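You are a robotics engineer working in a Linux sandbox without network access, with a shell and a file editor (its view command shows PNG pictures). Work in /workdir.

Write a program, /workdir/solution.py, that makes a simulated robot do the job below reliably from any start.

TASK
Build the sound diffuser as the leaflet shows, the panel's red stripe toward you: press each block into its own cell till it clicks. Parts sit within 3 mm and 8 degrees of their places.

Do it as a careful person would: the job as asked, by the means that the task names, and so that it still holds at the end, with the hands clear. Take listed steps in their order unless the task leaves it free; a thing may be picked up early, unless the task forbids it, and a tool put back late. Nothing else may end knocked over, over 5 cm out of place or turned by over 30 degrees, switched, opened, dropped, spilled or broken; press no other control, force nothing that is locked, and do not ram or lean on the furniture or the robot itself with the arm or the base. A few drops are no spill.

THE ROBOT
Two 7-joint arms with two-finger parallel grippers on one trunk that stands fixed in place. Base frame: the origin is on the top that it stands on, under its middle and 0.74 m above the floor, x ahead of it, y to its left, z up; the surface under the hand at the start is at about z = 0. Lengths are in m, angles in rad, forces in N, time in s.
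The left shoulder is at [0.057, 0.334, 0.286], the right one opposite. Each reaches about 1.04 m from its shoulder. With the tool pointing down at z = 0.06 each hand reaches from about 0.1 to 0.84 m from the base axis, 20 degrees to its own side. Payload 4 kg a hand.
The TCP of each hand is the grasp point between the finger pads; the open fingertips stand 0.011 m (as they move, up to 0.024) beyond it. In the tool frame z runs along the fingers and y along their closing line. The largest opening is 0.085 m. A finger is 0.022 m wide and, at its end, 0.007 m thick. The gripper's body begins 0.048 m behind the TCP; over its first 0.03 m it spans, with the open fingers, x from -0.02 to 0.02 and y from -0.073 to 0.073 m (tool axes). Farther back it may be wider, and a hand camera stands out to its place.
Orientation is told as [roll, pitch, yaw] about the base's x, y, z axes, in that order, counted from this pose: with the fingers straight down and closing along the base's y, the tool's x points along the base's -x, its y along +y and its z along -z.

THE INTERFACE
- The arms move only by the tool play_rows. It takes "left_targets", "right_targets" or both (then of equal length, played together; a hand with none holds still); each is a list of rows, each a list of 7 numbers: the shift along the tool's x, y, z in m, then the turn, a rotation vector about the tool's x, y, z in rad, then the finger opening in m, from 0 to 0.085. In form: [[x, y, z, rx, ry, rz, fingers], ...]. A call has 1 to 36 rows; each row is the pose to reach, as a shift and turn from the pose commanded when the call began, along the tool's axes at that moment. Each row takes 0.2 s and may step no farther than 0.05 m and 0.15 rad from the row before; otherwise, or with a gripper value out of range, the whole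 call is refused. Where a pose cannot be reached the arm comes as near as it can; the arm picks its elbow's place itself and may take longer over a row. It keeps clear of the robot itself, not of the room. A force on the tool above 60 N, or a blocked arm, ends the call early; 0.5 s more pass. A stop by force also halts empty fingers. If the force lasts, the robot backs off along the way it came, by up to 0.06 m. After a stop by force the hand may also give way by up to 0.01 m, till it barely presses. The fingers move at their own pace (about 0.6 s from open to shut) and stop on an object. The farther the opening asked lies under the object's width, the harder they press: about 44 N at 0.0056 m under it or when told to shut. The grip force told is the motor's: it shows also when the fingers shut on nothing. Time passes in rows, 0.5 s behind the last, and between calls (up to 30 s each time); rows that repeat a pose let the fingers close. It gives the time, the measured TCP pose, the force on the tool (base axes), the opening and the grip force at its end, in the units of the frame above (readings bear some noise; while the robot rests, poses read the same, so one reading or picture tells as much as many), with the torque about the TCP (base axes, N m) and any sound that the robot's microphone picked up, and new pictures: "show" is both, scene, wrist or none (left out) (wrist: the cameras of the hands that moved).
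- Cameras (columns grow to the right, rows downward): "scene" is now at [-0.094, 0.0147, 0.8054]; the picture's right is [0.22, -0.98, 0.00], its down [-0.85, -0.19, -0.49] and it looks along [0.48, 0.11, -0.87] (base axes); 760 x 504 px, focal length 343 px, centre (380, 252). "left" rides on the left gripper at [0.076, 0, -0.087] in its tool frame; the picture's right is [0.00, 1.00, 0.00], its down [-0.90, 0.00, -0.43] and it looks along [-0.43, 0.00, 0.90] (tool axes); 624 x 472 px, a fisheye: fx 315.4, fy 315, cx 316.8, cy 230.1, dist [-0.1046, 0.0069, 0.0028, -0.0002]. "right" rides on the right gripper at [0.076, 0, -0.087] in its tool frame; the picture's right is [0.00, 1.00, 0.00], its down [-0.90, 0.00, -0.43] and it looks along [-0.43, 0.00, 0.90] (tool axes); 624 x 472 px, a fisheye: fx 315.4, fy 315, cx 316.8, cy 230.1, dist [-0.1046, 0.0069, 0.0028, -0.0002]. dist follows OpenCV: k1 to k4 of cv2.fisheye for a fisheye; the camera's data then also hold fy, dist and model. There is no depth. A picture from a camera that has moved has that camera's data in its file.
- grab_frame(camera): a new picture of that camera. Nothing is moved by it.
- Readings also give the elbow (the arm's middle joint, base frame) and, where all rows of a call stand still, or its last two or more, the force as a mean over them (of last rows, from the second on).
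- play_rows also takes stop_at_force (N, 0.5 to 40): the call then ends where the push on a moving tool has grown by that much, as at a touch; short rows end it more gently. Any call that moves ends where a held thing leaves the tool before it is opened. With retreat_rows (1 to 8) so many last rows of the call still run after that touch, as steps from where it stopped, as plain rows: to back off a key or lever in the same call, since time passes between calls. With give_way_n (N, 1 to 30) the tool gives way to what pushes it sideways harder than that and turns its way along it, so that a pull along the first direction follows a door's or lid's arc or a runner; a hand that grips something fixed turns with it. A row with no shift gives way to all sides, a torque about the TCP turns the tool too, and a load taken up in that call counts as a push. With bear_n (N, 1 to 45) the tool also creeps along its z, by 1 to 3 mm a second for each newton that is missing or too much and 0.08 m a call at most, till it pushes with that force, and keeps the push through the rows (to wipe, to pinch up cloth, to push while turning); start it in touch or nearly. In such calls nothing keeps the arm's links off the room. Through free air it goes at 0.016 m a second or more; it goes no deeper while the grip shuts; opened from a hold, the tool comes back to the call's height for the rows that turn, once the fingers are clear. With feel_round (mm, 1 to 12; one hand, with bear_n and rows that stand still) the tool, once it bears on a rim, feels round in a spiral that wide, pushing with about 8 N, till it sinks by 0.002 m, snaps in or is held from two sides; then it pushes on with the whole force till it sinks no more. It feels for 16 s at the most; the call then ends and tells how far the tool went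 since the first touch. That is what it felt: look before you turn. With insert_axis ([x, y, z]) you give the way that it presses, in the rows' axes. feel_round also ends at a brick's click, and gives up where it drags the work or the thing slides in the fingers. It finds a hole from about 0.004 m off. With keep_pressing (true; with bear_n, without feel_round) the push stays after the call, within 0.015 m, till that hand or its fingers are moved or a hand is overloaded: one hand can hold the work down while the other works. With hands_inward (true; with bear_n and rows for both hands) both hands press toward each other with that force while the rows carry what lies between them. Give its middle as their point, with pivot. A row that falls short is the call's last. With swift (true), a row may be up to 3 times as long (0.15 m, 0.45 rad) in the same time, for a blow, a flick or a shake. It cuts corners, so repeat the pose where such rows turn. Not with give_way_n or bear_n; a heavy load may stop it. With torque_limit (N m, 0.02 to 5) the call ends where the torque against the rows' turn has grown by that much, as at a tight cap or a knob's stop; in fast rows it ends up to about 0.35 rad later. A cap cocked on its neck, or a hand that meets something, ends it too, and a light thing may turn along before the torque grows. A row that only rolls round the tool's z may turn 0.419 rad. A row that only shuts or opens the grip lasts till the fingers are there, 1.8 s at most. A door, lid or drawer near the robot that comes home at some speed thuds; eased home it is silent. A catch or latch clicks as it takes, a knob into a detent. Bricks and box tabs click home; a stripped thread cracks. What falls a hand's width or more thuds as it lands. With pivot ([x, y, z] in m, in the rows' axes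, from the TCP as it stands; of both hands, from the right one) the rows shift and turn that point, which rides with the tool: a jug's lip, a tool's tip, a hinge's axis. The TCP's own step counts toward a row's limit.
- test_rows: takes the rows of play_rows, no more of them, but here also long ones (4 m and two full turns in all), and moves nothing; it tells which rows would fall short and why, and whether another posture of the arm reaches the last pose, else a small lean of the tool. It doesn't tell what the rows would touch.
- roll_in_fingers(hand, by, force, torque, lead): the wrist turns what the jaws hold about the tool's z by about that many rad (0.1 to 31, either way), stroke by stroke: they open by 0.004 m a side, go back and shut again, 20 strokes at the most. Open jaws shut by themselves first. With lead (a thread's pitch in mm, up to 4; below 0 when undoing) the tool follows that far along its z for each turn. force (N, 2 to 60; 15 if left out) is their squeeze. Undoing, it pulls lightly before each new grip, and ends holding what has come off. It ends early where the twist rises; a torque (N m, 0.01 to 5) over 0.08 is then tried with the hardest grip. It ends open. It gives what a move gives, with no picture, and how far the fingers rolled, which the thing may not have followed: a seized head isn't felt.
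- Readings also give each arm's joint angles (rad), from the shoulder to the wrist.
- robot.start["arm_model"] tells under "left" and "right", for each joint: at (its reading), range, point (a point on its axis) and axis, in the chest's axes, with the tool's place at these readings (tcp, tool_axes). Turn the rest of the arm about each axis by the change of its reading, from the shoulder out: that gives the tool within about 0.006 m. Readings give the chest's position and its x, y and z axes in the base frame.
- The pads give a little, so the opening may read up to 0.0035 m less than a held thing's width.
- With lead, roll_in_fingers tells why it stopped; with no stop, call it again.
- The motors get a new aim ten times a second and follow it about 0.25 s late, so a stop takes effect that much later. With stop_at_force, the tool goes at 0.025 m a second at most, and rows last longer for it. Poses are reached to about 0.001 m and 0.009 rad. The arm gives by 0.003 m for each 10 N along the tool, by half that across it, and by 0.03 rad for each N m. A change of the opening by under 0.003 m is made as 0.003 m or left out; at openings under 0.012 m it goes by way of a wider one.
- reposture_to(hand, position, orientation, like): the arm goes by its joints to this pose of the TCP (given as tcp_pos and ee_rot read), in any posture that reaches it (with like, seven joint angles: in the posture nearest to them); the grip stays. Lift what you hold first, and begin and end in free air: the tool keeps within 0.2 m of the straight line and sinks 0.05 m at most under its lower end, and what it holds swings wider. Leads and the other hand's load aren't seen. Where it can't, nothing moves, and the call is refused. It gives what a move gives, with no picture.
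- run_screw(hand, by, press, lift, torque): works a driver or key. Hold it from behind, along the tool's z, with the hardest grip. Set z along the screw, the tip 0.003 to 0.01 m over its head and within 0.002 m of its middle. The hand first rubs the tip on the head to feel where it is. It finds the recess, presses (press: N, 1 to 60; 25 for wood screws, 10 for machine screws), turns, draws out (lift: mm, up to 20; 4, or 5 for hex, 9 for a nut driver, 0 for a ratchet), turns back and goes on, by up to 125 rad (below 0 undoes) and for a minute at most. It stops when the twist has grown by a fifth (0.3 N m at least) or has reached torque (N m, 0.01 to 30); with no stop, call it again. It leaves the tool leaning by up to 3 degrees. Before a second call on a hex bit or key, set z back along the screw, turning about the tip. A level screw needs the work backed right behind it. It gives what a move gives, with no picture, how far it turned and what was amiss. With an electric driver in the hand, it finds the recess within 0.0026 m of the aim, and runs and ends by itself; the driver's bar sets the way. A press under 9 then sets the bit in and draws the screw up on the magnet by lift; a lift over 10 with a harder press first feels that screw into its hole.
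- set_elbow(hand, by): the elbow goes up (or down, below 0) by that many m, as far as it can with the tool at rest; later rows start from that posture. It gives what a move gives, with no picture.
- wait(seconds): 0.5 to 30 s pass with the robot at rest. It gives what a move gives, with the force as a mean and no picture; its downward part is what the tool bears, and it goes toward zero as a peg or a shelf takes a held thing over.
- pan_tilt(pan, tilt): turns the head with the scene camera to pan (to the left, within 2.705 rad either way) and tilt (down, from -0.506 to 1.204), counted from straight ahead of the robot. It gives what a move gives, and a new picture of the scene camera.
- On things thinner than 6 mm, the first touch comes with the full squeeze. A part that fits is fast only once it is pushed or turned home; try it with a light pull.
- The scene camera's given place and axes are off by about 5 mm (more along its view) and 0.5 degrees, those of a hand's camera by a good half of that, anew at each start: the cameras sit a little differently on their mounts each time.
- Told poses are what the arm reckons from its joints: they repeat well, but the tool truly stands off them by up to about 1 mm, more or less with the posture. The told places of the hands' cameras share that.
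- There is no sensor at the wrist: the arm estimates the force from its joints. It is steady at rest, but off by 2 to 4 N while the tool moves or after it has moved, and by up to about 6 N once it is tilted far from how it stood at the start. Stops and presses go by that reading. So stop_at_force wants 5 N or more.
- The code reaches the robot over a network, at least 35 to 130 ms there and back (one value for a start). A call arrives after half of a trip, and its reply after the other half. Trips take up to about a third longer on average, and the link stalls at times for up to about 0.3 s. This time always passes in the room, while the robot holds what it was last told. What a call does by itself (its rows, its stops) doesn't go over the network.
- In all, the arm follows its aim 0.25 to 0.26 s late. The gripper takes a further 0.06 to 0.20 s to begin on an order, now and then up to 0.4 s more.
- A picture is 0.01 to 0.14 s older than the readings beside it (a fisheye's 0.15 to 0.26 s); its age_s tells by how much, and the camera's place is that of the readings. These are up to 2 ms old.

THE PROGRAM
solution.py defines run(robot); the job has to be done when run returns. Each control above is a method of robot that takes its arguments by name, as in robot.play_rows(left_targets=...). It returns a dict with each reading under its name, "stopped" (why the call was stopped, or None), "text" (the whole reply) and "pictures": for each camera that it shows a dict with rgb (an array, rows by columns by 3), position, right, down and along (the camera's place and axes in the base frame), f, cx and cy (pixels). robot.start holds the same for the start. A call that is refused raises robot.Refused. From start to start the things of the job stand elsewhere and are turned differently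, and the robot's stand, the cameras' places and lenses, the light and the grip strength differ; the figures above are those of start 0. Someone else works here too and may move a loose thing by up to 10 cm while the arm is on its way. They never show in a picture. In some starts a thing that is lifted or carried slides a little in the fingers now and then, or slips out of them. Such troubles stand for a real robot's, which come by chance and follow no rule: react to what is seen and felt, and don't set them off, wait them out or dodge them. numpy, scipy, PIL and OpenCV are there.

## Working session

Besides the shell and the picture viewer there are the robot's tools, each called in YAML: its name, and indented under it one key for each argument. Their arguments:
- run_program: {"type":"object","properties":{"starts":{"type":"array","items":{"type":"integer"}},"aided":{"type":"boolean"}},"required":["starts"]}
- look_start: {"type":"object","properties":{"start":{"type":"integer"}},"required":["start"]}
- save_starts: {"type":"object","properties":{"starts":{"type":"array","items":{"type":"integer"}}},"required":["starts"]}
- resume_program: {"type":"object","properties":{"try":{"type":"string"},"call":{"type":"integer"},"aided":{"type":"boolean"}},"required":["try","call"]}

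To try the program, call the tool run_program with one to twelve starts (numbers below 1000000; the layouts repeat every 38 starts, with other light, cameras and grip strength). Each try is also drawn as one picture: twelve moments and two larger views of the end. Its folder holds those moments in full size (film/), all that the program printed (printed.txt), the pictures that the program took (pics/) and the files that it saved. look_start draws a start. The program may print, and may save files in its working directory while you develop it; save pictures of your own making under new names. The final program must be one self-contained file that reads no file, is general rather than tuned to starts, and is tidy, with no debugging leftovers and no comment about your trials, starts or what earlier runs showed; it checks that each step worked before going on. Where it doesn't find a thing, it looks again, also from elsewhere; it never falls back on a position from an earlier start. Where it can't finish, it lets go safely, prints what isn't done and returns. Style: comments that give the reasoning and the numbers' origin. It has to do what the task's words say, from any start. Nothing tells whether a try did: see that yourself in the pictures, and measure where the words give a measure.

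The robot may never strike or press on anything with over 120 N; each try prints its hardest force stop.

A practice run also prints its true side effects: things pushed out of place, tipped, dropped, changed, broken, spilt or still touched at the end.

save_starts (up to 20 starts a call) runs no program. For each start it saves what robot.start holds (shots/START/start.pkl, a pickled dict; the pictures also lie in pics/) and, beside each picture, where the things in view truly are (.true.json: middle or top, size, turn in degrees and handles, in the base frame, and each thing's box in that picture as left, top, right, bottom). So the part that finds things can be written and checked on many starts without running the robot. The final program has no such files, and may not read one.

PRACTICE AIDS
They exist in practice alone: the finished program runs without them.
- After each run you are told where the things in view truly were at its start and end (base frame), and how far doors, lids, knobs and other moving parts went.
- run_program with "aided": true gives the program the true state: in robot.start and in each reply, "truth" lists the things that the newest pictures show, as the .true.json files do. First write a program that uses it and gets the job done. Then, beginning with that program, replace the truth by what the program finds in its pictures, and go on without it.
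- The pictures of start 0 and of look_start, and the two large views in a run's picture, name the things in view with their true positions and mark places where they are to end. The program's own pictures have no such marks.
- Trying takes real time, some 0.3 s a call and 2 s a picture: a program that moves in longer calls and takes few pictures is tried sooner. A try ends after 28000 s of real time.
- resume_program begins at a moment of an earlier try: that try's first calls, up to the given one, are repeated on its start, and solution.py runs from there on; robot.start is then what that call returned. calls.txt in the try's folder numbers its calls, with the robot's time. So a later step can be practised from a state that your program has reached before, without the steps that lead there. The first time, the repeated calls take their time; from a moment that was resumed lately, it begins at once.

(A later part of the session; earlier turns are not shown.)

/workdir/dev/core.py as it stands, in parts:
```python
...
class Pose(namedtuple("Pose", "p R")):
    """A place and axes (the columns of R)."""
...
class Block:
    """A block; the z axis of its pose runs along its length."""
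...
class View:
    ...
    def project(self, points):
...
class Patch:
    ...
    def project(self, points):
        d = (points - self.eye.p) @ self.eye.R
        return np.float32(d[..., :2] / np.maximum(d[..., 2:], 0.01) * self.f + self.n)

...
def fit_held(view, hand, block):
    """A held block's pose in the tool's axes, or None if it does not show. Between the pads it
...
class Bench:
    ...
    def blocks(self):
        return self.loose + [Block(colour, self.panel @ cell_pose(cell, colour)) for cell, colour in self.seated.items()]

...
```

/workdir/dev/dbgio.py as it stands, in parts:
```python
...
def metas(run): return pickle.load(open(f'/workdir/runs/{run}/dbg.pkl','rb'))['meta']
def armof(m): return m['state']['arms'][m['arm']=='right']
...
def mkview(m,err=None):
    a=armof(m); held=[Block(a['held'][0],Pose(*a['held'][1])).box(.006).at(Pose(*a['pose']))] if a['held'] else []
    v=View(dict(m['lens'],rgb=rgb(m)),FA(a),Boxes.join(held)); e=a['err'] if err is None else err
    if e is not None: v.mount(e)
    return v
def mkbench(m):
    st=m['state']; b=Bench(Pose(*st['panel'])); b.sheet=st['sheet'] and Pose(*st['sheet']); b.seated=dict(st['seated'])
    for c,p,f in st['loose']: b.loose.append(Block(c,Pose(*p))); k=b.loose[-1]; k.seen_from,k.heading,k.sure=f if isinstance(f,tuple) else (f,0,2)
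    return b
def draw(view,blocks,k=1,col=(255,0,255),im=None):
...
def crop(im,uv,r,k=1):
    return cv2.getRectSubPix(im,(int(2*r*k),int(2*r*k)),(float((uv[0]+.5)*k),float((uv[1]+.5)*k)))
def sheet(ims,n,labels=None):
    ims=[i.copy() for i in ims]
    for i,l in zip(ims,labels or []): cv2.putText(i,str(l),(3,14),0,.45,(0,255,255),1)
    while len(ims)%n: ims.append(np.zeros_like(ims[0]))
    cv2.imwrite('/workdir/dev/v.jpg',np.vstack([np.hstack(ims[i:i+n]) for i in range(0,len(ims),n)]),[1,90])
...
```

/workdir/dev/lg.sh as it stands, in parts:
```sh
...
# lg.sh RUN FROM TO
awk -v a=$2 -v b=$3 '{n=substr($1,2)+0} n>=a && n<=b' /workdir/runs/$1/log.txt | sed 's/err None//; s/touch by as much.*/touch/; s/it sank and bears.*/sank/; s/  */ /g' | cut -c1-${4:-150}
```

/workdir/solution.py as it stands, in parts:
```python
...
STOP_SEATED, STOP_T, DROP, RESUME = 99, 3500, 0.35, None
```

run_program:
  starts: [45,46,47,48,49,50,51,52,53,54]
  aided: true

```text
start 45: the program ran to its end; ended at 1641 s after 770 calls; force stops 0; side effects: none; picture: runs/013_start45/film.png
truly, at the start (base frame, m): white diffuser block middle [0.172, 0.108, 0.024], turned -120.0 degrees; white diffuser block middle [0.239, 0.147, 0.02], turned -89.0 degrees; white diffuser block middle [0.319, 0.174, 0.015], turned 133.0 degrees; white diffuser block middle [0.712, 0.032, 0.024], turned 36.0 degrees; white diffuser block middle [0.643, 0.145, 0.02], turned -90.0 degrees; yellow diffuser block middle [0.532, 0.177, 0.019], turned -32.0 degrees; yellow diffuser block middle [0.14, 0.178, 0.019], turned 117.0 degrees; yellow diffuser block middle [0.224, -0.012, 0.028], turned -6.0 degrees; yellow diffuser block middle [0.731, 0.153, 0.024], turned 90.0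 degrees; teal diffuser block middle [0.106, 0.015, 0.028], turned -157.0 degrees; teal diffuser block middle [0.83, 0.043, 0.019], turned -90.0 degrees; teal diffuser block middle [0.586, 0.071, 0.028], turned -104.0 degrees; teal diffuser block middle [0.589, -0.133, 0.028], turned -111.0 degrees; brown diffuser block middle [0.105, -0.1, 0.062], turned -180.0 degrees; brown diffuser block middle [0.116, -0.169, 0.024], turned -93.0 degrees; brown diffuser block middle [0.656, -0.062, 0.028], turned -67.0 degrees
truly, at the end (base frame, m): white diffuser block middle [0.376, 0.053, 0.042], turned -90.0 degrees; white diffuser block middle [0.334, 0.011, 0.042], turned -91.0 degrees; white diffuser block middle [0.46, -0.031, 0.042], turned 0.0 degrees; white diffuser block middle [0.418, -0.073, 0.042], turned -90.0 degrees; yellow diffuser block middle [0.418, 0.011, 0.055], turned 90.0 degrees; yellow diffuser block middle [0.334, 0.053, 0.055], turned 90.0 degrees; yellow diffuser block middle [0.376, -0.031, 0.055], turned 0.0 degrees; yellow diffuser block middle [0.502, -0.072, 0.055], turned 90.0 degrees; teal diffuser block middle [0.376, -0.073, 0.067], turned -1.0 degrees; teal diffuser block middle [0.46, 0.011, 0.067], turned 0.0 degrees; teal diffuser block middle [0.502, 0.054, 0.067], turned 91.0 degrees; teal diffuser block middle [0.334, -0.031, 0.067], turned 0.0 degrees; brown diffuser block middle [0.376, 0.011, 0.08], turned 180.0 degrees; brown diffuser block middle [0.46, -0.073, 0.08], turned -90.0 degrees; brown diffuser block middle [0.418, 0.053, 0.08], turned 0.0 degrees; brown diffuser block middle [0.502, -0.03, 0.08], turned -90.0 degrees
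[770] Done: every block is pressed home in its cell.

start 46: the program ran to its end; ended at 1496 s after 676 calls; force stops 0; side effects: none; picture: runs/013_start46/film.png
truly, at the start (base frame, m): white diffuser block middle [0.094, 0.049, 0.024], turned -176.0 degrees; white diffuser block middle [0.25, 0.167, 0.015], turned -94.0 degrees; white diffuser block middle [0.33, 0.177, 0.015], turned -153.0 degrees; white diffuser block middle [0.85, 0.066, 0.015], turned -1.0 degrees; white diffuser block middle [0.537, 0.141, 0.022], turned 45.0 degrees; yellow diffuser block middle [0.685, 0.173, 0.019], turned 23.0 degrees; yellow diffuser block middle [0.114, -0.009, 0.028], turned -83.0 degrees; yellow diffuser block middle [0.106, 0.13, 0.028], turned 90.0 degrees; yellow diffuser block middle [0.613, 0.158, 0.023], turned 101.0 degrees; teal diffuser block middle [0.248, -0.008, 0.028], turned -124.0 degrees; teal diffuser block middle [0.659, 0.073, 0.028], turned -73.0 degrees; teal diffuser block middle [0.802, -0.033, 0.024], turned 0.0 degrees; teal diffuser block middle [0.416, -0.169, 0.025], turned -90.0 degrees; brown diffuser block middle [0.093, -0.126, 0.028], turned -145.0 degrees; brown diffuser block middle [0.168, -0.135, 0.028], turned -113.0 degrees; brown diffuser block middle [0.602, -0.067, 0.028], turned -87.0 degrees
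truly, at the end (base frame, m): white diffuser block middle [0.418, -0.071, 0.042], turned 90.0 degrees; white diffuser block middle [0.334, 0.013, 0.042], turned -90.0 degrees; white diffuser block middle [0.376, 0.055, 0.042], turned -180.0 degrees; white diffuser block middle [0.46, -0.029, 0.042], turned 0.0 degrees; white diffuser block middle [0.502, 0.013, 0.042], turned 91.0 degrees; yellow diffuser block middle [0.418, 0.013, 0.055], turned 90.0 degrees; yellow diffuser block middle [0.502, -0.071, 0.055], turned 90.0 degrees; yellow diffuser block middle [0.376, -0.029, 0.055], turned -91.0 degrees; yellow diffuser block middle [0.334, 0.055, 0.055], turned 1.0 degrees; teal diffuser block middle [0.354, -0.077, 0.057], turned -85.0 degrees; teal diffuser block middle [0.334, -0.029, 0.067], turned 0.0 degrees; teal diffuser block middle [0.803, -0.032, 0.024], turned 0.0 degrees; teal diffuser block middle [0.2, 0.181, 0.04], turned -10.0 degrees; brown diffuser block middle [0.092, -0.126, 0.028], turned -143.0 degrees; brown diffuser block middle [0.168, -0.134, 0.028], turned -111.0 degrees; brown diffuser block middle [0.602, -0.066, 0.028], turned -85.0 degrees
[676] Stopped: a teal block cannot be placed
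[676] Not done. Blocks still to press in: {'teal': 3, 'brown': 4}

start 47: the program ran to its end; ended at 1405 s after 684 calls; force stops 0; side effects: none; picture: runs/013_start47/film.png
truly, at the start (base frame, m): white diffuser block middle [0.196, 0.262, 0.015], turned -141.0 degrees; white diffuser block middle [0.091, 0.227, 0.015], turned -167.0 degrees; white diffuser block middle [0.294, 0.139, 0.022], turned -28.0 degrees; white diffuser block middle [0.611, 0.152, 0.02], turned -139.0 degrees; white diffuser block middle [0.685, 0.243, 0.015], turned -166.0 degrees; yellow diffuser block middle [0.716, 0.038, 0.028], turned 157.0 degrees; yellow diffuser block middle [0.112, 0.091, 0.028], turned -146.0 degrees; yellow diffuser block middle [0.246, 0.064, 0.028], turned -99.0 degrees; yellow diffuser block middle [0.792, 0.076, 0.024], turned 0.0 degrees; teal diffuser block middle [0.169, 0.039, 0.028], turned -71.0 degrees; teal diffuser block middle [0.54, 0.155, 0.023], turned 96.0 degrees; teal diffuser block middle [0.627, -0.015, 0.028], turned -88.0 degrees; teal diffuser block middle [0.488, -0.176, 0.025], turned -90.0 degrees; brown diffuser block middle [0.105, -0.1, 0.062], turned 180.0 degrees; brown diffuser block middle [0.236, -0.092, 0.028], turned -86.0 degrees; brown diffuser block middle [0.666, -0.1, 0.062], turned -179.0 degrees
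truly, at the end (base frame, m): white diffuser block middle [0.336, 0.012, 0.042], turned 179.0 degrees; white diffuser block middle [0.42, -0.072, 0.042], turned -180.0 degrees; white diffuser block middle [0.379, 0.054, 0.042], turned -1.0 degrees; white diffuser block middle [0.462, -0.03, 0.042], turned 180.0 degrees; white diffuser block middle [0.504, 0.012, 0.042], turned -180.0 degrees; yellow diffuser block middle [0.504, -0.072, 0.055], turned 180.0 degrees; yellow diffuser block middle [0.337, 0.054, 0.055], turned -1.0 degrees; yellow diffuser block middle [0.378, -0.03, 0.055], turned 0.0 degrees; yellow diffuser block middle [0.42, 0.012, 0.055], turned -1.0 degrees; teal diffuser block middle [0.336, -0.03, 0.067], turned -1.0 degrees; teal diffuser block middle [0.462, 0.012, 0.067], turned 89.0 degrees; teal diffuser block middle [0.505, 0.054, 0.067], turned 91.0 degrees; teal diffuser block middle [0.378, -0.072, 0.067], turned 0.0 degrees; brown diffuser block middle [0.378, 0.012, 0.08], turned 179.0 degrees; brown diffuser block middle [0.421, 0.054, 0.08], turned -90.0 degrees; brown diffuser block middle [0.504, -0.03, 0.08], turned 179.0 degrees
[684] Done: every block is pressed home in its cell.

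start 48: the program ran to its end; ended at 1002 s after 514 calls; force stops 0; side effects: none; picture: runs/013_start48/film.png
truly, at the start (base frame, m): white diffuser block middle [0.132, 0.072, 0.024], turned -2.0 degrees; white diffuser block middle [0.368, 0.151, 0.02], turned 57.0 degrees; white diffuser block middle [0.157, 0.252, 0.015], turned -78.0 degrees; white diffuser block middle [0.505, 0.236, 0.015], turned 104.0 degrees; white diffuser block middle [0.682, 0.026, 0.024], turned -178.0 degrees; yellow diffuser block middle [0.688, 0.098, 0.028], turned -93.0 degrees; yellow diffuser block middle [0.24, -0.011, 0.028], turned -55.0 degrees; yellow diffuser block middle [0.196, 0.178, 0.019], turned 55.0 degrees; yellow diffuser block middle [0.741, 0.157, 0.019], turned -21.0 degrees; teal diffuser block middle [0.133, -0.02, 0.028], turned -88.0 degrees; teal diffuser block middle [0.587, -0.043, 0.028], turned -81.0 degrees; teal diffuser block middle [0.831, -0.052, 0.019], turned -152.0 degrees; teal diffuser block middle [0.314, -0.16, 0.026], turned -90.0 degrees; brown diffuser block middle [0.053, -0.145, 0.026], turned -180.0 degrees; brown diffuser block middle [0.157, -0.14, 0.028], turned -110.0 degrees; brown diffuser block middle [0.666, -0.1, 0.062], turned -179.0 degrees
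truly, at the end (base frame, m): white diffuser block middle [0.337, 0.014, 0.042], turned 0.0 degrees; white diffuser block middle [0.38, 0.056, 0.042], turned 179.0 degrees; white diffuser block middle [0.463, -0.029, 0.042], turned -90.0 degrees; white diffuser block middle [0.505, 0.013, 0.042], turned 90.0 degrees; white diffuser block middle [0.659, 0.26, 0.019], turned -40.0 degrees; yellow diffuser block middle [0.689, 0.099, 0.028], turned -92.0 degrees; yellow diffuser block middle [0.241, -0.009, 0.028], turned -56.0 degrees; yellow diffuser block middle [0.196, 0.178, 0.019], turned 55.0 degrees; yellow diffuser block middle [0.741, 0.157, 0.019], turned -22.0 degrees; teal diffuser block middle [0.134, -0.018, 0.028], turned -88.0 degrees; teal diffuser block middle [0.588, -0.042, 0.028], turned -81.0 degrees; teal diffuser block middle [0.831, -0.052, 0.019], turned -152.0 degrees; teal diffuser block middle [0.314, -0.16, 0.026], turned -90.0 degrees; brown diffuser block middle [0.053, -0.143, 0.026], turned 180.0 degrees; brown diffuser block middle [0.158, -0.138, 0.028], turned -110.0 degrees; brown diffuser block middle [0.667, -0.099, 0.062], turned -179.0 degrees
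[510] Stopped: a white block cannot be placed
[514] Not done. Blocks still to press in: {'white': 1, 'yellow': 4, 'teal': 4, 'brown': 4}

start 49: the program ran to its end; ended at 1607 s after 761 calls; force stops 0; side effects: sd block12 is still touched; picture: runs/013_start49/film.png
truly, at the start (base frame, m): white diffuser block middle [0.134, 0.085, 0.024], turned -5.0 degrees; white diffuser block middle [0.233, 0.01, 0.024], turned -82.0 degrees; white diffuser block middle [0.213, 0.14, 0.022], turned -130.0 degrees; white diffuser block middle [0.825, 0.036, 0.015], turned -64.0 degrees; white diffuser block middle [0.775, 0.146, 0.02], turned -18.0 degrees; yellow diffuser block middle [0.604, -0.043, 0.028], turned -142.0 degrees; yellow diffuser block middle [0.073, 0.173, 0.019], turned -77.0 degrees; yellow diffuser block middle [0.139, 0.17, 0.019], turned 15.0 degrees; yellow diffuser block middle [0.684, 0.157, 0.023], turned 107.0 degrees; teal diffuser block middle [0.166, 0.013, 0.028], turned -103.0 degrees; teal diffuser block middle [0.807, -0.051, 0.024], turned 5.0 degrees; teal diffuser block middle [0.652, 0.06, 0.028], turned -98.0 degrees; teal diffuser block middle [0.493, -0.18, 0.024], turned -113.0 degrees; brown diffuser block middle [0.105, -0.1, 0.062], turned -180.0 degrees; brown diffuser block middle [0.167, -0.164, 0.026], turned -90.0 degrees; brown diffuser block middle [0.666, -0.1, 0.062], turned -179.0 degrees
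truly, at the end (base frame, m): white diffuser block middle [0.377, 0.053, 0.042], turned 0.0 degrees; white diffuser block middle [0.335, 0.011, 0.042], turned -90.0 degrees; white diffuser block middle [0.419, -0.073, 0.042], turned -90.0 degrees; white diffuser block middle [0.461, -0.03, 0.042], turned -90.0 degrees; white diffuser block middle [0.503, 0.012, 0.042], turned 1.0 degrees; yellow diffuser block middle [0.377, -0.031, 0.055], turned 0.0 degrees; yellow diffuser block middle [0.407, -0.001, 0.202], turned -10.0 degrees; yellow diffuser block middle [0.335, 0.053, 0.055], turned 90.0 degrees; yellow diffuser block middle [0.419, 0.011, 0.055], turned 90.0 degrees; teal diffuser block middle [0.173, -0.055, 0.028], turned -104.0 degrees; teal diffuser block middle [0.807, -0.051, 0.024], turned 0.0 degrees; teal diffuser block middle [0.652, 0.06, 0.028], turned -98.0 degrees; teal diffuser block middle [0.493, -0.18, 0.024], turned -113.0 degrees; brown diffuser block middle [0.105, -0.1, 0.062], turned -180.0 degrees; brown diffuser block middle [0.167, -0.165, 0.026], turned -90.0 degrees; brown diffuser block middle [0.666, -0.1, 0.062], turned -179.0 degrees
[759] Stopped: a yellow block cannot be placed
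[761] The right arm is not clear: no way for the right arm
[761] Not done. Blocks still to press in: {'yellow': 1, 'teal': 4, 'brown': 4}

start 50: the program ran to its end; ended at 291 s after 141 calls; force stops 0; side effects: sd block03 is still touched; picture: runs/013_start50/film.png
truly, at the start (base frame, m): white diffuser block middle [0.088, 0.138, 0.022], turned -80.0 degrees; white diffuser block middle [0.33, 0.207, 0.015], turned -73.0 degrees; white diffuser block middle [0.264, 0.235, 0.015], turned -60.0 degrees; white diffuser block middle [0.759, 0.144, 0.02], turned 6.0 degrees; white diffuser block middle [0.802, -0.025, 0.015], turned -107.0 degrees; yellow diffuser block middle [0.632, 0.078, 0.028], turned 151.0 degrees; yellow diffuser block middle [0.114, 0.008, 0.028], turned -14.0 degrees; yellow diffuser block middle [0.219, 0.145, 0.024], turned 93.0 degrees; yellow diffuser block middle [0.808, 0.066, 0.019], turned -119.0 degrees; teal diffuser block middle [0.251, 0.053, 0.028], turned -130.0 degrees; teal diffuser block middle [0.597, -0.01, 0.049], turned -175.0 degrees; teal diffuser block middle [0.511, 0.151, 0.024], turned 84.0 degrees; teal diffuser block middle [0.339, -0.192, 0.024], turned -123.0 degrees; brown diffuser block middle [0.108, -0.078, 0.028], turned 173.0 degrees; brown diffuser block middle [0.125, -0.147, 0.028], turned -86.0 degrees; brown diffuser block middle [0.693, -0.103, 0.028], turned -106.0 degrees
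truly, at the end (base frame, m): white diffuser block middle [0.341, 0.179, 0.157], turned -82.0 degrees; white diffuser block middle [0.378, 0.054, 0.042], turned -91.0 degrees; white diffuser block middle [0.336, 0.012, 0.042], turned -91.0 degrees; white diffuser block middle [0.758, 0.144, 0.02], turned 6.0 degrees; white diffuser block middle [0.802, -0.025, 0.015], turned -107.0 degrees; yellow diffuser block middle [0.632, 0.078, 0.028], turned 147.0 degrees; yellow diffuser block middle [0.114, 0.008, 0.028], turned -12.0 degrees; yellow diffuser block middle [0.219, 0.145, 0.024], turned 93.0 degrees; yellow diffuser block middle [0.808, 0.066, 0.019], turned -119.0 degrees; teal diffuser block middle [0.251, 0.053, 0.028], turned -131.0 degrees; teal diffuser block middle [0.597, -0.01, 0.049], turned -175.0 degrees; teal diffuser block middle [0.511, 0.151, 0.024], turned 84.0 degrees; teal diffuser block middle [0.339, -0.192, 0.024], turned -123.0 degrees; brown diffuser block middle [0.108, -0.078, 0.028], turned 173.0 degrees; brown diffuser block middle [0.125, -0.147, 0.028], turned -86.0 degrees; brown diffuser block middle [0.693, -0.103, 0.028], turned -106.0 degrees
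[139] Stopped: a white block cannot be placed
[141] The right arm is not clear: no way for the right arm
[141] Not done. Blocks still to press in: {'white': 3, 'yellow': 4, 'teal': 4, 'brown': 4}

start 51: the program ran to its end; ended at 1790 s after 864 calls; force stops 0; side effects: none; picture: runs/013_start51/film.png
truly, at the start (base frame, m): white diffuser block middle [0.104, 0.021, 0.024], turned -117.0 degrees; white diffuser block middle [0.298, 0.242, 0.015], turned -10.0 degrees; white diffuser block middle [0.122, 0.196, 0.015], turned 53.0 degrees; white diffuser block middle [0.633, 0.15, 0.019], turned -97.0 degrees; white diffuser block middle [0.755, 0.061, 0.024], turned -159.0 degrees; yellow diffuser block middle [0.583, 0.004, 0.028], turned 0.0 degrees; yellow diffuser block middle [0.243, 0.064, 0.028], turned -64.0 degrees; yellow diffuser block middle [0.348, 0.171, 0.019], turned -60.0 degrees; yellow diffuser block middle [0.833, -0.007, 0.019], turned 54.0 degrees; teal diffuser block middle [0.17, 0.108, 0.028], turned 78.0 degrees; teal diffuser block middle [0.662, 0.052, 0.028], turned -77.0 degrees; teal diffuser block middle [0.768, -0.014, 0.028], turned -11.0 degrees; teal diffuser block middle [0.597, -0.1, 0.049], turned -178.0 degrees; brown diffuser block middle [0.061, -0.165, 0.024], turned -111.0 degrees; brown diffuser block middle [0.261, -0.038, 0.028], turned -58.0 degrees; brown diffuser block middle [0.666, -0.1, 0.062], turned -179.0 degrees
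truly, at the end (base frame, m): white diffuser block middle [0.419, -0.072, 0.042], turned -90.0 degrees; white diffuser block middle [0.377, 0.054, 0.042], turned 0.0 degrees; white diffuser block middle [0.335, 0.012, 0.042], turned 90.0 degrees; white diffuser block middle [0.503, 0.012, 0.042], turned -89.0 degrees; white diffuser block middle [0.461, -0.03, 0.042], turned -180.0 degrees; yellow diffuser block middle [0.419, 0.012, 0.055], turned -90.0 degrees; yellow diffuser block middle [0.335, 0.054, 0.055], turned -90.0 degrees; yellow diffuser block middle [0.377, -0.03, 0.055], turned 90.0 degrees; yellow diffuser block middle [0.503, -0.072, 0.055], turned 91.0 degrees; teal diffuser block middle [0.503, 0.054, 0.067], turned 0.0 degrees; teal diffuser block middle [0.335, -0.03, 0.067], turned 0.0 degrees; teal diffuser block middle [0.377, -0.072, 0.067], turned -179.0 degrees; teal diffuser block middle [0.461, 0.012, 0.067], turned -180.0 degrees; brown diffuser block middle [0.377, 0.012, 0.08], turned -180.0 degrees; brown diffuser block middle [0.419, 0.054, 0.08], turned 91.0 degrees; brown diffuser block middle [0.503, -0.03, 0.08], turned -179.0 degrees
[864] Done: every block is pressed home in its cell.

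start 52: the program ran to its end; ended at 532 s after 263 calls; force stops 0; side effects: sd block21 is still touched; picture: runs/013_start52/film.png
truly, at the start (base frame, m): white diffuser block middle [0.161, 0.072, 0.024], turned -110.0 degrees; white diffuser block middle [0.22, 0.23, 0.015], turned -86.0 degrees; white diffuser block middle [0.301, 0.207, 0.015], turned 76.0 degrees; white diffuser block middle [0.822, 0.175, 0.015], turned 123.0 degrees; white diffuser block middle [0.811, 0.081, 0.015], turned 144.0 degrees; yellow diffuser block middle [0.598, 0.012, 0.028], turned 17.0 degrees; yellow diffuser block middle [0.064, 0.15, 0.019], turned 106.0 degrees; yellow diffuser block middle [0.231, 0.081, 0.028], turned -89.0 degrees; yellow diffuser block middle [0.692, 0.071, 0.028], turned -27.0 degrees; teal diffuser block middle [0.114, 0.008, 0.028], turned -48.0 degrees; teal diffuser block middle [0.576, 0.176, 0.019], turned 64.0 degrees; teal diffuser block middle [0.624, 0.108, 0.028], turned 101.0 degrees; teal diffuser block middle [0.604, -0.138, 0.028], turned -73.0 degrees; brown diffuser block middle [0.06, -0.137, 0.026], turned -180.0 degrees; brown diffuser block middle [0.17, -0.067, 0.028], turned -61.0 degrees; brown diffuser block middle [0.607, -0.066, 0.028], turned -69.0 degrees
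truly, at the end (base frame, m): white diffuser block middle [0.421, -0.072, 0.042], turned -90.0 degrees; white diffuser block middle [0.336, 0.011, 0.042], turned -89.0 degrees; white diffuser block middle [0.378, 0.054, 0.042], turned 91.0 degrees; white diffuser block middle [0.417, -0.217, 0.154], turned 92.0 degrees; white diffuser block middle [0.811, 0.081, 0.015], turned 144.0 degrees; yellow diffuser block middle [0.598, 0.013, 0.028], turned 15.0 degrees; yellow diffuser block middle [0.064, 0.15, 0.019], turned 106.0 degrees; yellow diffuser block middle [0.231, 0.081, 0.028], turned -88.0 degrees; yellow diffuser block middle [0.692, 0.071, 0.028], turned -27.0 degrees; teal diffuser block middle [0.114, 0.008, 0.028], turned -47.0 degrees; teal diffuser block middle [0.576, 0.176, 0.019], turned 64.0 degrees; teal diffuser block middle [0.624, 0.109, 0.028], turned 101.0 degrees; teal diffuser block middle [0.604, -0.137, 0.028], turned -73.0 degrees; brown diffuser block middle [0.059, -0.137, 0.026], turned -180.0 degrees; brown diffuser block middle [0.17, -0.067, 0.028], turned -60.0 degrees; brown diffuser block middle [0.607, -0.066, 0.028], turned -68.0 degrees
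[261] Stopped: a white block cannot be placed
[263] The right arm is not clear: no way for the right arm
[263] Not done. Blocks still to press in: {'white': 2, 'yellow': 4, 'teal': 4, 'brown': 4}

start 53: the program ran to its end; ended at 1107 s after 517 calls; force stops 0; side effects: none; picture: runs/013_start53/film.png
truly, at the start (base frame, m): white diffuser block middle [0.349, 0.161, 0.015], turned -177.0 degrees; white diffuser block middle [0.172, 0.116, 0.024], turned 63.0 degrees; white diffuser block middle [0.315, 0.252, 0.015], turned 121.0 degrees; white diffuser block middle [0.607, -0.006, 0.024], turned 126.0 degrees; white diffuser block middle [0.826, 0.094, 0.015], turned 117.0 degrees; yellow diffuser block middle [0.681, 0.152, 0.024], turned 90.0 degrees; yellow diffuser block middle [0.151, -0.013, 0.028], turned 138.0 degrees; yellow diffuser block middle [0.243, -0.01, 0.037], turned -180.0 degrees; yellow diffuser block middle [0.801, -0.027, 0.019], turned -106.0 degrees; teal diffuser block middle [0.107, 0.074, 0.028], turned -57.0 degrees; teal diffuser block middle [0.756, 0.128, 0.028], turned 75.0 degrees; teal diffuser block middle [0.666, 0.085, 0.028], turned -2.0 degrees; teal diffuser block middle [0.613, -0.108, 0.028], turned 82.0 degrees; brown diffuser block middle [0.111, -0.163, 0.026], turned -90.0 degrees; brown diffuser block middle [0.188, -0.078, 0.028], turned 50.0 degrees; brown diffuser block middle [0.484, 0.142, 0.026], turned 90.0 degrees
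truly, at the end (base frame, m): white diffuser block middle [0.378, 0.054, 0.042], turned -180.0 degrees; white diffuser block middle [0.336, 0.012, 0.042], turned 90.0 degrees; white diffuser block middle [0.504, 0.012, 0.042], turned 90.0 degrees; white diffuser block middle [0.42, -0.072, 0.042], turned 90.0 degrees; white diffuser block middle [0.202, 0.222, 0.019], turned -149.0 degrees; yellow diffuser block middle [0.681, 0.152, 0.024], turned 90.0 degrees; yellow diffuser block middle [0.151, -0.013, 0.028], turned 140.0 degrees; yellow diffuser block middle [0.243, -0.01, 0.037], turned -180.0 degrees; yellow diffuser block middle [0.801, -0.027, 0.019], turned -106.0 degrees; teal diffuser block middle [0.107, 0.074, 0.028], turned -66.0 degrees; teal diffuser block middle [0.756, 0.128, 0.028], turned 75.0 degrees; teal diffuser block middle [0.666, 0.085, 0.028], turned -11.0 degrees; teal diffuser block middle [0.613, -0.108, 0.028], turned 82.0 degrees; brown diffuser block middle [0.112, -0.163, 0.026], turned -90.0 degrees; brown diffuser block middle [0.188, -0.078, 0.028], turned 46.0 degrees; brown diffuser block middle [0.484, 0.142, 0.026], turned 90.0 degrees
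[512] Stopped: a white block cannot be placed
[517] Not done. Blocks still to press in: {'white': 1, 'yellow': 4, 'teal': 4, 'brown': 4}

start 54: the program ran to its end; ended at 808 s after 362 calls; force stops 0; side effects: sd block21 is still touched; picture: runs/013_start54/film.png
truly, at the start (base frame, m): white diffuser block middle [0.121, 0.151, 0.02], turned 104.0 degrees; white diffuser block middle [0.342, 0.145, 0.021], turned -118.0 degrees; white diffuser block middle [0.202, 0.122, 0.024], turned 163.0 degrees; white diffuser block middle [0.859, 0.019, 0.015], turned 94.0 degrees; white diffuser block middle [0.618, 0.148, 0.019], turned 92.0 degrees; yellow diffuser block middle [0.796, 0.149, 0.019], turned 48.0 degrees; yellow diffuser block middle [0.099, 0.053, 0.028], turned -41.0 degrees; yellow diffuser block middle [0.243, -0.01, 0.037], turned -180.0 degrees; yellow diffuser block middle [0.718, 0.153, 0.019], turned -66.0 degrees; teal diffuser block middle [0.174, -0.01, 0.049], turned 176.0 degrees; teal diffuser block middle [0.496, 0.158, 0.024], turned 90.0 degrees; teal diffuser block middle [0.66, 0.036, 0.028], turned -99.0 degrees; teal diffuser block middle [0.6, -0.138, 0.028], turned -107.0 degrees; brown diffuser block middle [0.094, -0.133, 0.028], turned -136.0 degrees; brown diffuser block middle [0.214, -0.068, 0.028], turned -78.0 degrees; brown diffuser block middle [0.666, -0.1, 0.062], turned -179.0 degrees
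truly, at the end (base frame, m): white diffuser block middle [0.42, -0.072, 0.042], turned -180.0 degrees; white diffuser block middle [0.377, 0.054, 0.042], turned -90.0 degrees; white diffuser block middle [0.336, 0.012, 0.042], turned -179.0 degrees; white diffuser block middle [0.381, 0.181, 0.161], turned 30.0 degrees; white diffuser block middle [0.504, 0.012, 0.042], turned 90.0 degrees; yellow diffuser block middle [0.796, 0.149, 0.019], turned 48.0 degrees; yellow diffuser block middle [0.099, 0.053, 0.028], turned -48.0 degrees; yellow diffuser block middle [0.243, -0.01, 0.037], turned -180.0 degrees; yellow diffuser block middle [0.718, 0.153, 0.019], turned -66.0 degrees; teal diffuser block middle [0.174, -0.01, 0.049], turned 176.0 degrees; teal diffuser block middle [0.496, 0.158, 0.024], turned 90.0 degrees; teal diffuser block middle [0.66, 0.036, 0.028], turned -92.0 degrees; teal diffuser block middle [0.6, -0.138, 0.028], turned -106.0 degrees; brown diffuser block middle [0.094, -0.133, 0.028], turned -135.0 degrees; brown diffuser block middle [0.214, -0.068, 0.028], turned -79.0 degrees; brown diffuser block middle [0.666, -0.1, 0.062], turned -179.0 degrees
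[256]    REFUSED reposture_to it found no way there; nothing moved
[258]    REFUSED reposture_to it found no way there; nothing moved
[260]    REFUSED reposture_to it found no way there; nothing moved
[357] Stopped: a white block cannot be placed
[359] The left arm is not clear: no way for the left arm
[359] Not done. Blocks still to press in: {'white': 1, 'yellow': 4, 'teal': 4, 'brown': 4}
```

```bash
cd /workdir; cat dev/lg.sh; for s in 50 52 54 49 48 53 46; do echo "== $s"; grep -c "TEST DROP" runs/013_start$s/log.txt; grep '!!' runs/013_start$s/log.txt | sed 's/^\[[0-9 ]*\] //' | sort | uniq -c | sort -rn | head -5; done
```

```text
#!/bin/bash
# lg.sh RUN FROM TO
awk -v a=$2 -v b=$3 '{n=substr($1,2)+0} n>=a && n<=b' /workdir/runs/$1/log.txt | sed 's/err None//; s/touch by as much.*/touch/; s/it sank and bears.*/sank/; s/  */ /g' | cut -c1-${4:-150}
== 50
0
     24 !! Trying again: no way for the right arm
      1 !! The right arm is not clear: no way for the right arm
      1 !! Stopped: a white block cannot be placed
      1 !! Not done. Blocks still to press in: {'white': 3, 'yellow': 4, 'teal': 4, 'brown': 4}
== 52
3
     21 !! Trying again: no way for the right arm
      3 !! Trying again: test drop
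      2 !! Trying again: the fingers did not shut on the white block's faces
      1 !! Trying again: the block did not go into its cell
      1 !! The right arm is not clear: no way for the right arm
== 54
1
     13 !! Trying again: no way for the left arm
      3 !! Trying again: it found no way there; nothing moved
      3 !!    REFUSED reposture_to it found no way there; nothing moved
      2 !! Trying again: no white block is in sight and in reach
      1 !! Trying again: the block did not click, so it is upside down
== 49
3
     19 !! Trying again: no yellow block is in sight and in reach
      3 !! Trying again: test drop
      2 !! Trying again: no way for the right arm
      1 !! Trying again: the white block is no longer there
      1 !! Trying again: no way for the left arm
== 48
3
      3 !! Trying again: test drop
      1 !! Stopped: a white block cannot be placed
      1 !! Not done. Blocks still to press in: {'white': 1, 'yellow': 4, 'teal': 4, 'brown': 4}
== 53
3
      8 !! Trying again: no white block is in sight and in reach
      3 !! Trying again: the white block is no longer there
      3 !! Trying again: test drop
      2 !! Trying again: the fingers did not shut on the white block's faces
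      1 !! Trying again: the block did not click, so it is upside down
== 46
5
     14 !! Trying again: no teal block is in sight and in reach
      7 !! Trying again: the fingers did not shut on the teal block's faces
      5 !! Trying again: test drop
      2 !! Trying again: the fingers did not shut on the white block's faces
      1 !! Stopped: a teal block cannot be placed
```

```bash
cd /workdir; grep -n "" runs/013_start50/log.txt | sed -n '22,60p' | cut -c1-190; cat dev/dbgio.py
```

```text
22:[80 215]     r 19.0 [335.2  11.8  60.7] F [1.1 0.6 0.4] w 38.0 g 23 snap touch by as much as was asked; the commanded pose now lies o
23:[80 215]   lowered True click True off seat [ 0.6 -0.6 -3.7] block at [334.4  11.9  42. ]
24:[83 218] fetch white [4, 4, 5, 4]
25:[85 222]  take right white [ 86.5 138.7  22.1] err [-1.5  0.7  0.1] h1 cost 5.7 sure 2.6 head 0.0 lean 9
26:[90 233]   load FIT NONE shift [0. 0. 0.] turn 0.0 err [-0.2  0.3  0.6] w 38.0 head 0.1 tilt 23
27:[93 245]   load  shift [-11.8   1.  -23. ] turn 11.5 err [-2.2  4.9 25.5] w 38.0 head 0.1 
28:[93 245] !! Trying again: no way for the right arm
29:[95 248]   load  shift [ 1.8  0.5 -3.5] turn 3.5 err [-1.8  2.9 27.8] w 38.0 head 0.1 
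30:[95 248] !! Trying again: no way for the right arm
31:[97 250]   load  shift [0.2 0.1 0.2] turn 0.7 err [-2.6  2.9 28.4] w 38.0 head 0.1 
32:[97 250] !! Trying again: no way for the right arm
33:[99 252]   load  shift [-0.  0.  0.] turn 0.1 err [-2.6  2.9 28.4] w 38.0 head 0.2 
34:[99 252] !! Trying again: no way for the right arm
35:[101 254]   load  shift [-0.  0. -0.] turn 0.1 err [-2.6  2.9 28.4] w 38.0 head 0.2 
36:[101 254] !! Trying again: no way for the right arm
37:[103 256]   load  shift [ 0.   0.1 -0. ] turn 0.1 err [-2.6  2.9 28.4] w 38.0 head 0.2 
38:[103 256] !! Trying again: no way for the right arm
39:[105 257]   load  shift [ 0.  -0.1 -0. ] turn 0.2 err [-2.6  2.9 28.4] w 38.0 head 0.2 
40:[105 257] !! Trying again: no way for the right arm
41:[107 259]   load  shift [ 0.  0. -0.] turn 0.6 err [-2.6  2.9 28.4] w 38.0 head 0.3 
42:[107 259] !! Trying again: no way for the right arm
43:[109 261]   load  shift [ 0. -0. -0.] turn 0.3 err [-2.6  2.8 28.4] w 38.0 head 0.3 
44:[109 261] !! Trying again: no way for the right arm
45:[111 263]   load  shift [-0.1 -0.   0.2] turn 0.4 err [-2.6  2.9 28.3] w 38.0 head 0.4 
46:[111 263] !! Trying again: no way for the right arm
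47:[113 264]   load  shift [ 0.   0.1 -0.1] turn 0.9 err [-2.6  2.9 28.3] w 38.0 head 0.4 
48:[113 264] !! Trying again: no way for the right arm
49:[115 266]   load  shift [ 0.  -0.  -0.1] turn 0.1 err [-2.6  2.9 28.4] w 38.0 head 0.4 
50:[115 266] !! Trying again: no way for the right arm
51:[117 268]   load  shift [-0.  -0.1  0.1] turn 0.6 err [-2.6  2.9 28.3] w 38.0 head 0.4 
52:[117 268] !! Trying again: no way for the right arm
53:[119 270]   load  shift [ 0.1  0.  -0.2] turn 0.8 err [-2.6  2.8 28.5] w 38.0 head 0.4 
54:[119 270] !! Trying again: no way for the right arm
55:[121 272]   load  shift [-0.  -0.   0.2] turn 0.2 err [-2.6  2.9 28.3] w 38.0 head 0.4 
56:[121 272] !! Trying again: no way for the right arm
57:[123 274]   load  shift [-0.  0. -0.] turn 0.5 err [-2.6  2.9 28.3] w 38.0 head 0.4 
58:[123 274] !! Trying again: no way for the right arm
59:[125 276]   load  shift [-0.  0.  0.] turn 0.1 err [-2.6  2.9 28.3] w 38.0 head 0.4 
60:[125 276] !! Trying again: no way for the right arm
from core import *
import pickle
np.set_printoptions(precision=1,suppress=True,linewidth=170)
class FA:
    def __init__(s,d): s.pose=Pose(*d['pose']); s.width=d['width']
def metas(run): return pickle.load(open(f'/workdir/runs/{run}/dbg.pkl','rb'))['meta']
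def armof(m): return m['state']['arms'][m['arm']=='right']
def rgb(m): return cv2.imdecode(m['jpg'],1)
def mkview(m,err=None):
    a=armof(m); held=[Block(a['held'][0],Pose(*a['held'][1])).box(.006).at(Pose(*a['pose']))] if a['held'] else []
    v=View(dict(m['lens'],rgb=rgb(m)),FA(a),Boxes.join(held)); e=a['err'] if err is None else err
    if e is not None: v.mount(e)
    return v
def mkbench(m):
    st=m['state']; b=Bench(Pose(*st['panel'])); b.sheet=st['sheet'] and Pose(*st['sheet']); b.seated=dict(st['seated'])
    for c,p,f in st['loose']: b.loose.append(Block(c,Pose(*p))); k=b.loose[-1]; k.seen_from,k.heading,k.sure=f if isinstance(f,tuple) else (f,0,2)
    return b
def draw(view,blocks,k=1,col=(255,0,255),im=None):
    if im is None:
        im=np.clip(np.exp(view.log)-4,0,255).astype(np.uint8)[...,::-1].copy(); im=cv2.resize(im,None,fx=k,fy=k,interpolation=cv2.INTER_CUBIC)
    for b in blocks:
        c=b.box().corners()[0]
        for e in EDGES:
            P=c[e[0]]+(c[e[1]]-c[e[0]])*np.linspace(0,1,5)[:,None]
            if ((P-view.pose.p)@view.pose.R[:,2]).min()<0.02: continue
            cv2.polylines(im,[np.round(((view.project(P)+.5)*k-.5)*16).astype(np.int32)],False,col,1,cv2.LINE_AA,4)
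    return im
def crop(im,uv,r,k=1):
    return cv2.getRectSubPix(im,(int(2*r*k),int(2*r*k)),(float((uv[0]+.5)*k),float((uv[1]+.5)*k)))
def sheet(ims,n,labels=None):
    ims=[i.copy() for i in ims]
    for i,l in zip(ims,labels or []): cv2.putText(i,str(l),(3,14),0,.45,(0,255,255),1)
    while len(ims)%n: ims.append(np.zeros_like(ims[0]))
    cv2.imwrite('/workdir/dev/v.jpg',np.vstack([np.hstack(ims[i:i+n]) for i in range(0,len(ims),n)]),[1,90])
class _R:
    class Refused(Exception): pass
def dbg(run): return pickle.load(open(f'/workdir/runs/{run}/dbg.pkl','rb'))
def mkbuilder(st,start):
    import common
    R=_R(); R.start=common.load(start%38); b=Builder(R); b.bench=mkbench(dict(state=st))
    b.plan,b.surveys,b.vain=st['plan'],st['surveys'],[Pose(*v) for v in st['vain']]
    b.parked={a for a in b.arms if a.name in st['parked']}
    for a,x in zip(b.arms,st['arms']):
        a.camera_error,a.opening,a.pose,a.q,a.width=x['err'],x['opening'],Pose(*x['pose']),x['q'],x['width']
        a.held=x['held'] and Block(x['held'][0],Pose(*x['held'][1]),*x['held'][2:])
    return b
```

```bash
cd /workdir/dev; cat > t_load.py <<'E'
from dbgio import *
import sys
run=sys.argv[1]; calls=list(map(int,sys.argv[2:]))
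M=metas(run); ims=[];L=[]
for c in calls:
    i=min(range(len(M)),key=lambda i:abs(M[i]['call']-c)); m=M[i]; a=armof(m); v=mkview(m); hand=Pose(*a['pose'])
    im=draw(v,[],2)
    if a['held']:
        h=Block(a['held'][0],Pose(*a['held'][1])); p=fit_held(v,hand,h)
        im2=draw(v,[Block(h.colour,hand@h.pose)],2,im=im.copy())
        if p: im2=draw(v,[Block(h.colour,hand@p)],2,(0,255,0),im2)
        uv=v.project(hand.p+hand.R[:,2]*.02)
    else:
        im2=draw(v,mkbench(m).blocks(),2,im=im.copy()); uv=v.project(hand.p+hand.R[:,2]*.1)
    ims+=[crop(im,uv,110,2),crop(im2,uv,110,2)]; L+=[m['call'],m['tag']]
sheet(ims,4 if len(ims)>2 else 2,L)
E
python t_load.py 013_start50 85 90 93 97
```

```text
(no output)
```

View /workdir/dev/v.jpg

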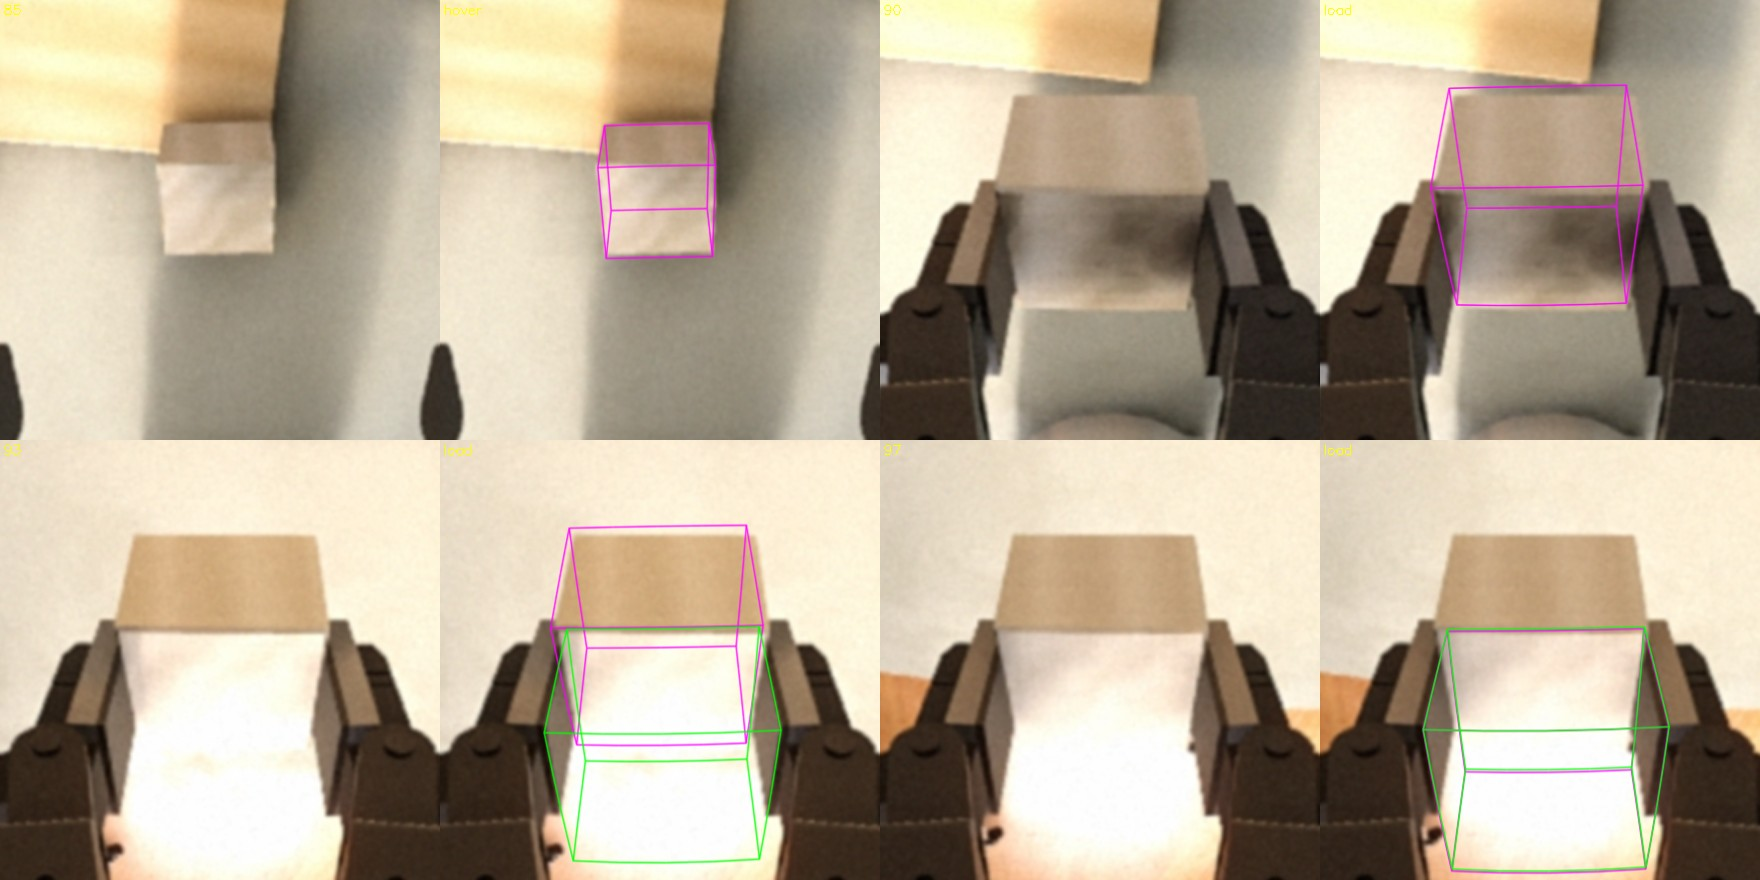

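```bash
cd /workdir; grep -n "DROP" runs/013_start{52,54,49,48,53,46}/log.txt | cut -c6-100; echo; dev/lg.sh 013_start52 150 225 170 | grep -v "snap\| r 9.0\| l 9.0\| r 7.0\| l 7.0"
```

```text
013_start52/log.txt:23:[75 195]   TEST DROP white [417.4 -77.8 103.3]
013_start52/log.txt:32:[100 246]   TEST DROP white [422.9 -70.5 104. ]
013_start52/log.txt:57:[170 396]   TEST DROP white [485.2  89.   85.7]
013_start54/log.txt:58:[203 498]   TEST DROP white [481.5   4.5 128.2]
013_start49/log.txt:22:[77 193]   TEST DROP white [390.3 -42.8 130.7]
013_start49/log.txt:89:[250 537]   TEST DROP yellow [504.1 -73.2 123.9]
013_start49/log.txt:152:[402 861]   TEST DROP yellow [406.    2.  141.1]
013_start48/log.txt:17:[60 164]   TEST DROP white [377.7  78.7  88.5]
013_start48/log.txt:21:[73 187]   TEST DROP white [380.   52.6  87. ]
013_start48/log.txt:45:[130 308]   TEST DROP white [471.7 -14.  106.3]
013_start53/log.txt:21:[69 173]   TEST DROP white [377.2  51.9  87. ]
013_start53/log.txt:33:[97 228]   TEST DROP white [477.4  44.9 131.2]
013_start53/log.txt:66:[186 398]   TEST DROP white [471.1 -14.1 106.6]
013_start46/log.txt:24:[76 192]   TEST DROP white [503.2  11.1  87. ]
013_start46/log.txt:86:[223 489]   TEST DROP yellow [372.2  75.8 140.9]
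013_start46/log.txt:139:[355 779]   TEST DROP yellow [327.5  42.5 139.5]
013_start46/log.txt:150:[381 834]   TEST DROP yellow [502.7 -72.8 125.3]
013_start46/log.txt:189:[469 1039]   TEST DROP teal [375.5 -72.5 162.3]

[152 360] take left white [823.1 176.1 15. ] err [1.1 1.1 0. ] h1 cost 6.5 sure 3.3 head 0.0 lean 30
[157 371] load shift [-1.2 -0.8 1. ] turn 2.5 err [ 0.9 1.2 -1.1] w 38.1 head 0.0 tilt 0
[159 374] load FIT NONE shift [0. 0. 0.] turn 0.0 err [ 1.4 0.7 -1.3] w 38.1 head 0.0 tilt 3
[163 382] set down [460. 200. 15.] up
[163 382] fetch white [5, 4, 4, 4]
[165 384] take left white [459.7 200.3 15. ] err [0.7 0.3 0. ] h0 cost 0.0 sure 3.3 head 0.0 lean 0
[170 396] TEST DROP white [485.2 89. 85.7]
[172 399] !! Trying again: test drop
[185 421] park left [ 0.4 1.3 -2.2 2. 0.9 1.7 0.5]
[194 440] survey 3 plan True [5, 4, 4, 4] cpu 82
[194 440] fetch white [5, 4, 4, 4]
[196 455] take right white [495.4 48.5 57. ] err [-9.6 -4.5 3. ] h0 cost 0.0 sure 1.8 head 0.0 lean 7
[202 469] load FIT NONE shift [0. 0. 0.] turn 0.0 err [-10.2 -1.3 3.6] w 39.1 head 0.0 tilt 48
[204 472] lowered False click False off seat [ 0.3 -0.3 21.3] block at [505.3 14.8 42. ]
[207 475] load FIT NONE shift [0. 0. 0.] turn 0.0 err [-10.2 -1.3 3.6] w 38.7 head 0.0 tilt 49
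[209 479] lowered False click False off seat [-0.4 0.1 21.1] block at [505.2 14.5 42. ]
[212 481] load FIT NONE shift [0. 0. 0.] turn 0.0 err [-9.6 -0.5 3.1] w 38.4 head 0.0 tilt 48
[214 485] lowered False click False off seat [-0.6 -0.2 21. ] block at [505.4 15. 42. ]
[215 486] !! Trying again: the block did not go into its cell
[217 488] load FIT NONE shift [0. 0. 0.] turn 0.0 err [-9.3 -0.9 3.4] w 38.4 head -0.5 tilt 49
[219 492] load shift [ 5.8 -1.3 -10.1] turn 1.1 err [-16.1 -2.5 12.9] w 38.4 head -1.0 
[221 495] load shift [ -4.3 0.6 -18.2] turn 17.4 err [-12.1 -1.3 30.8] w 38.4 head -1.8 
[221 495] !! Trying again: no way for the right arm
[223 497] load FIT NONE shift [0. 0. 0.] turn 0.0 err [-12.7 -1.8 30.8] w 38.4 head -2.4 
[223 497] !! Trying again: no way for the right arm
[225 498] load FIT NONE shift [0. 0. 0.] turn 0.0 err [-12.6 -1.9 31.4] w 38.4 head -3.6 
[225 498] !! Trying again: no way for the right arm
```

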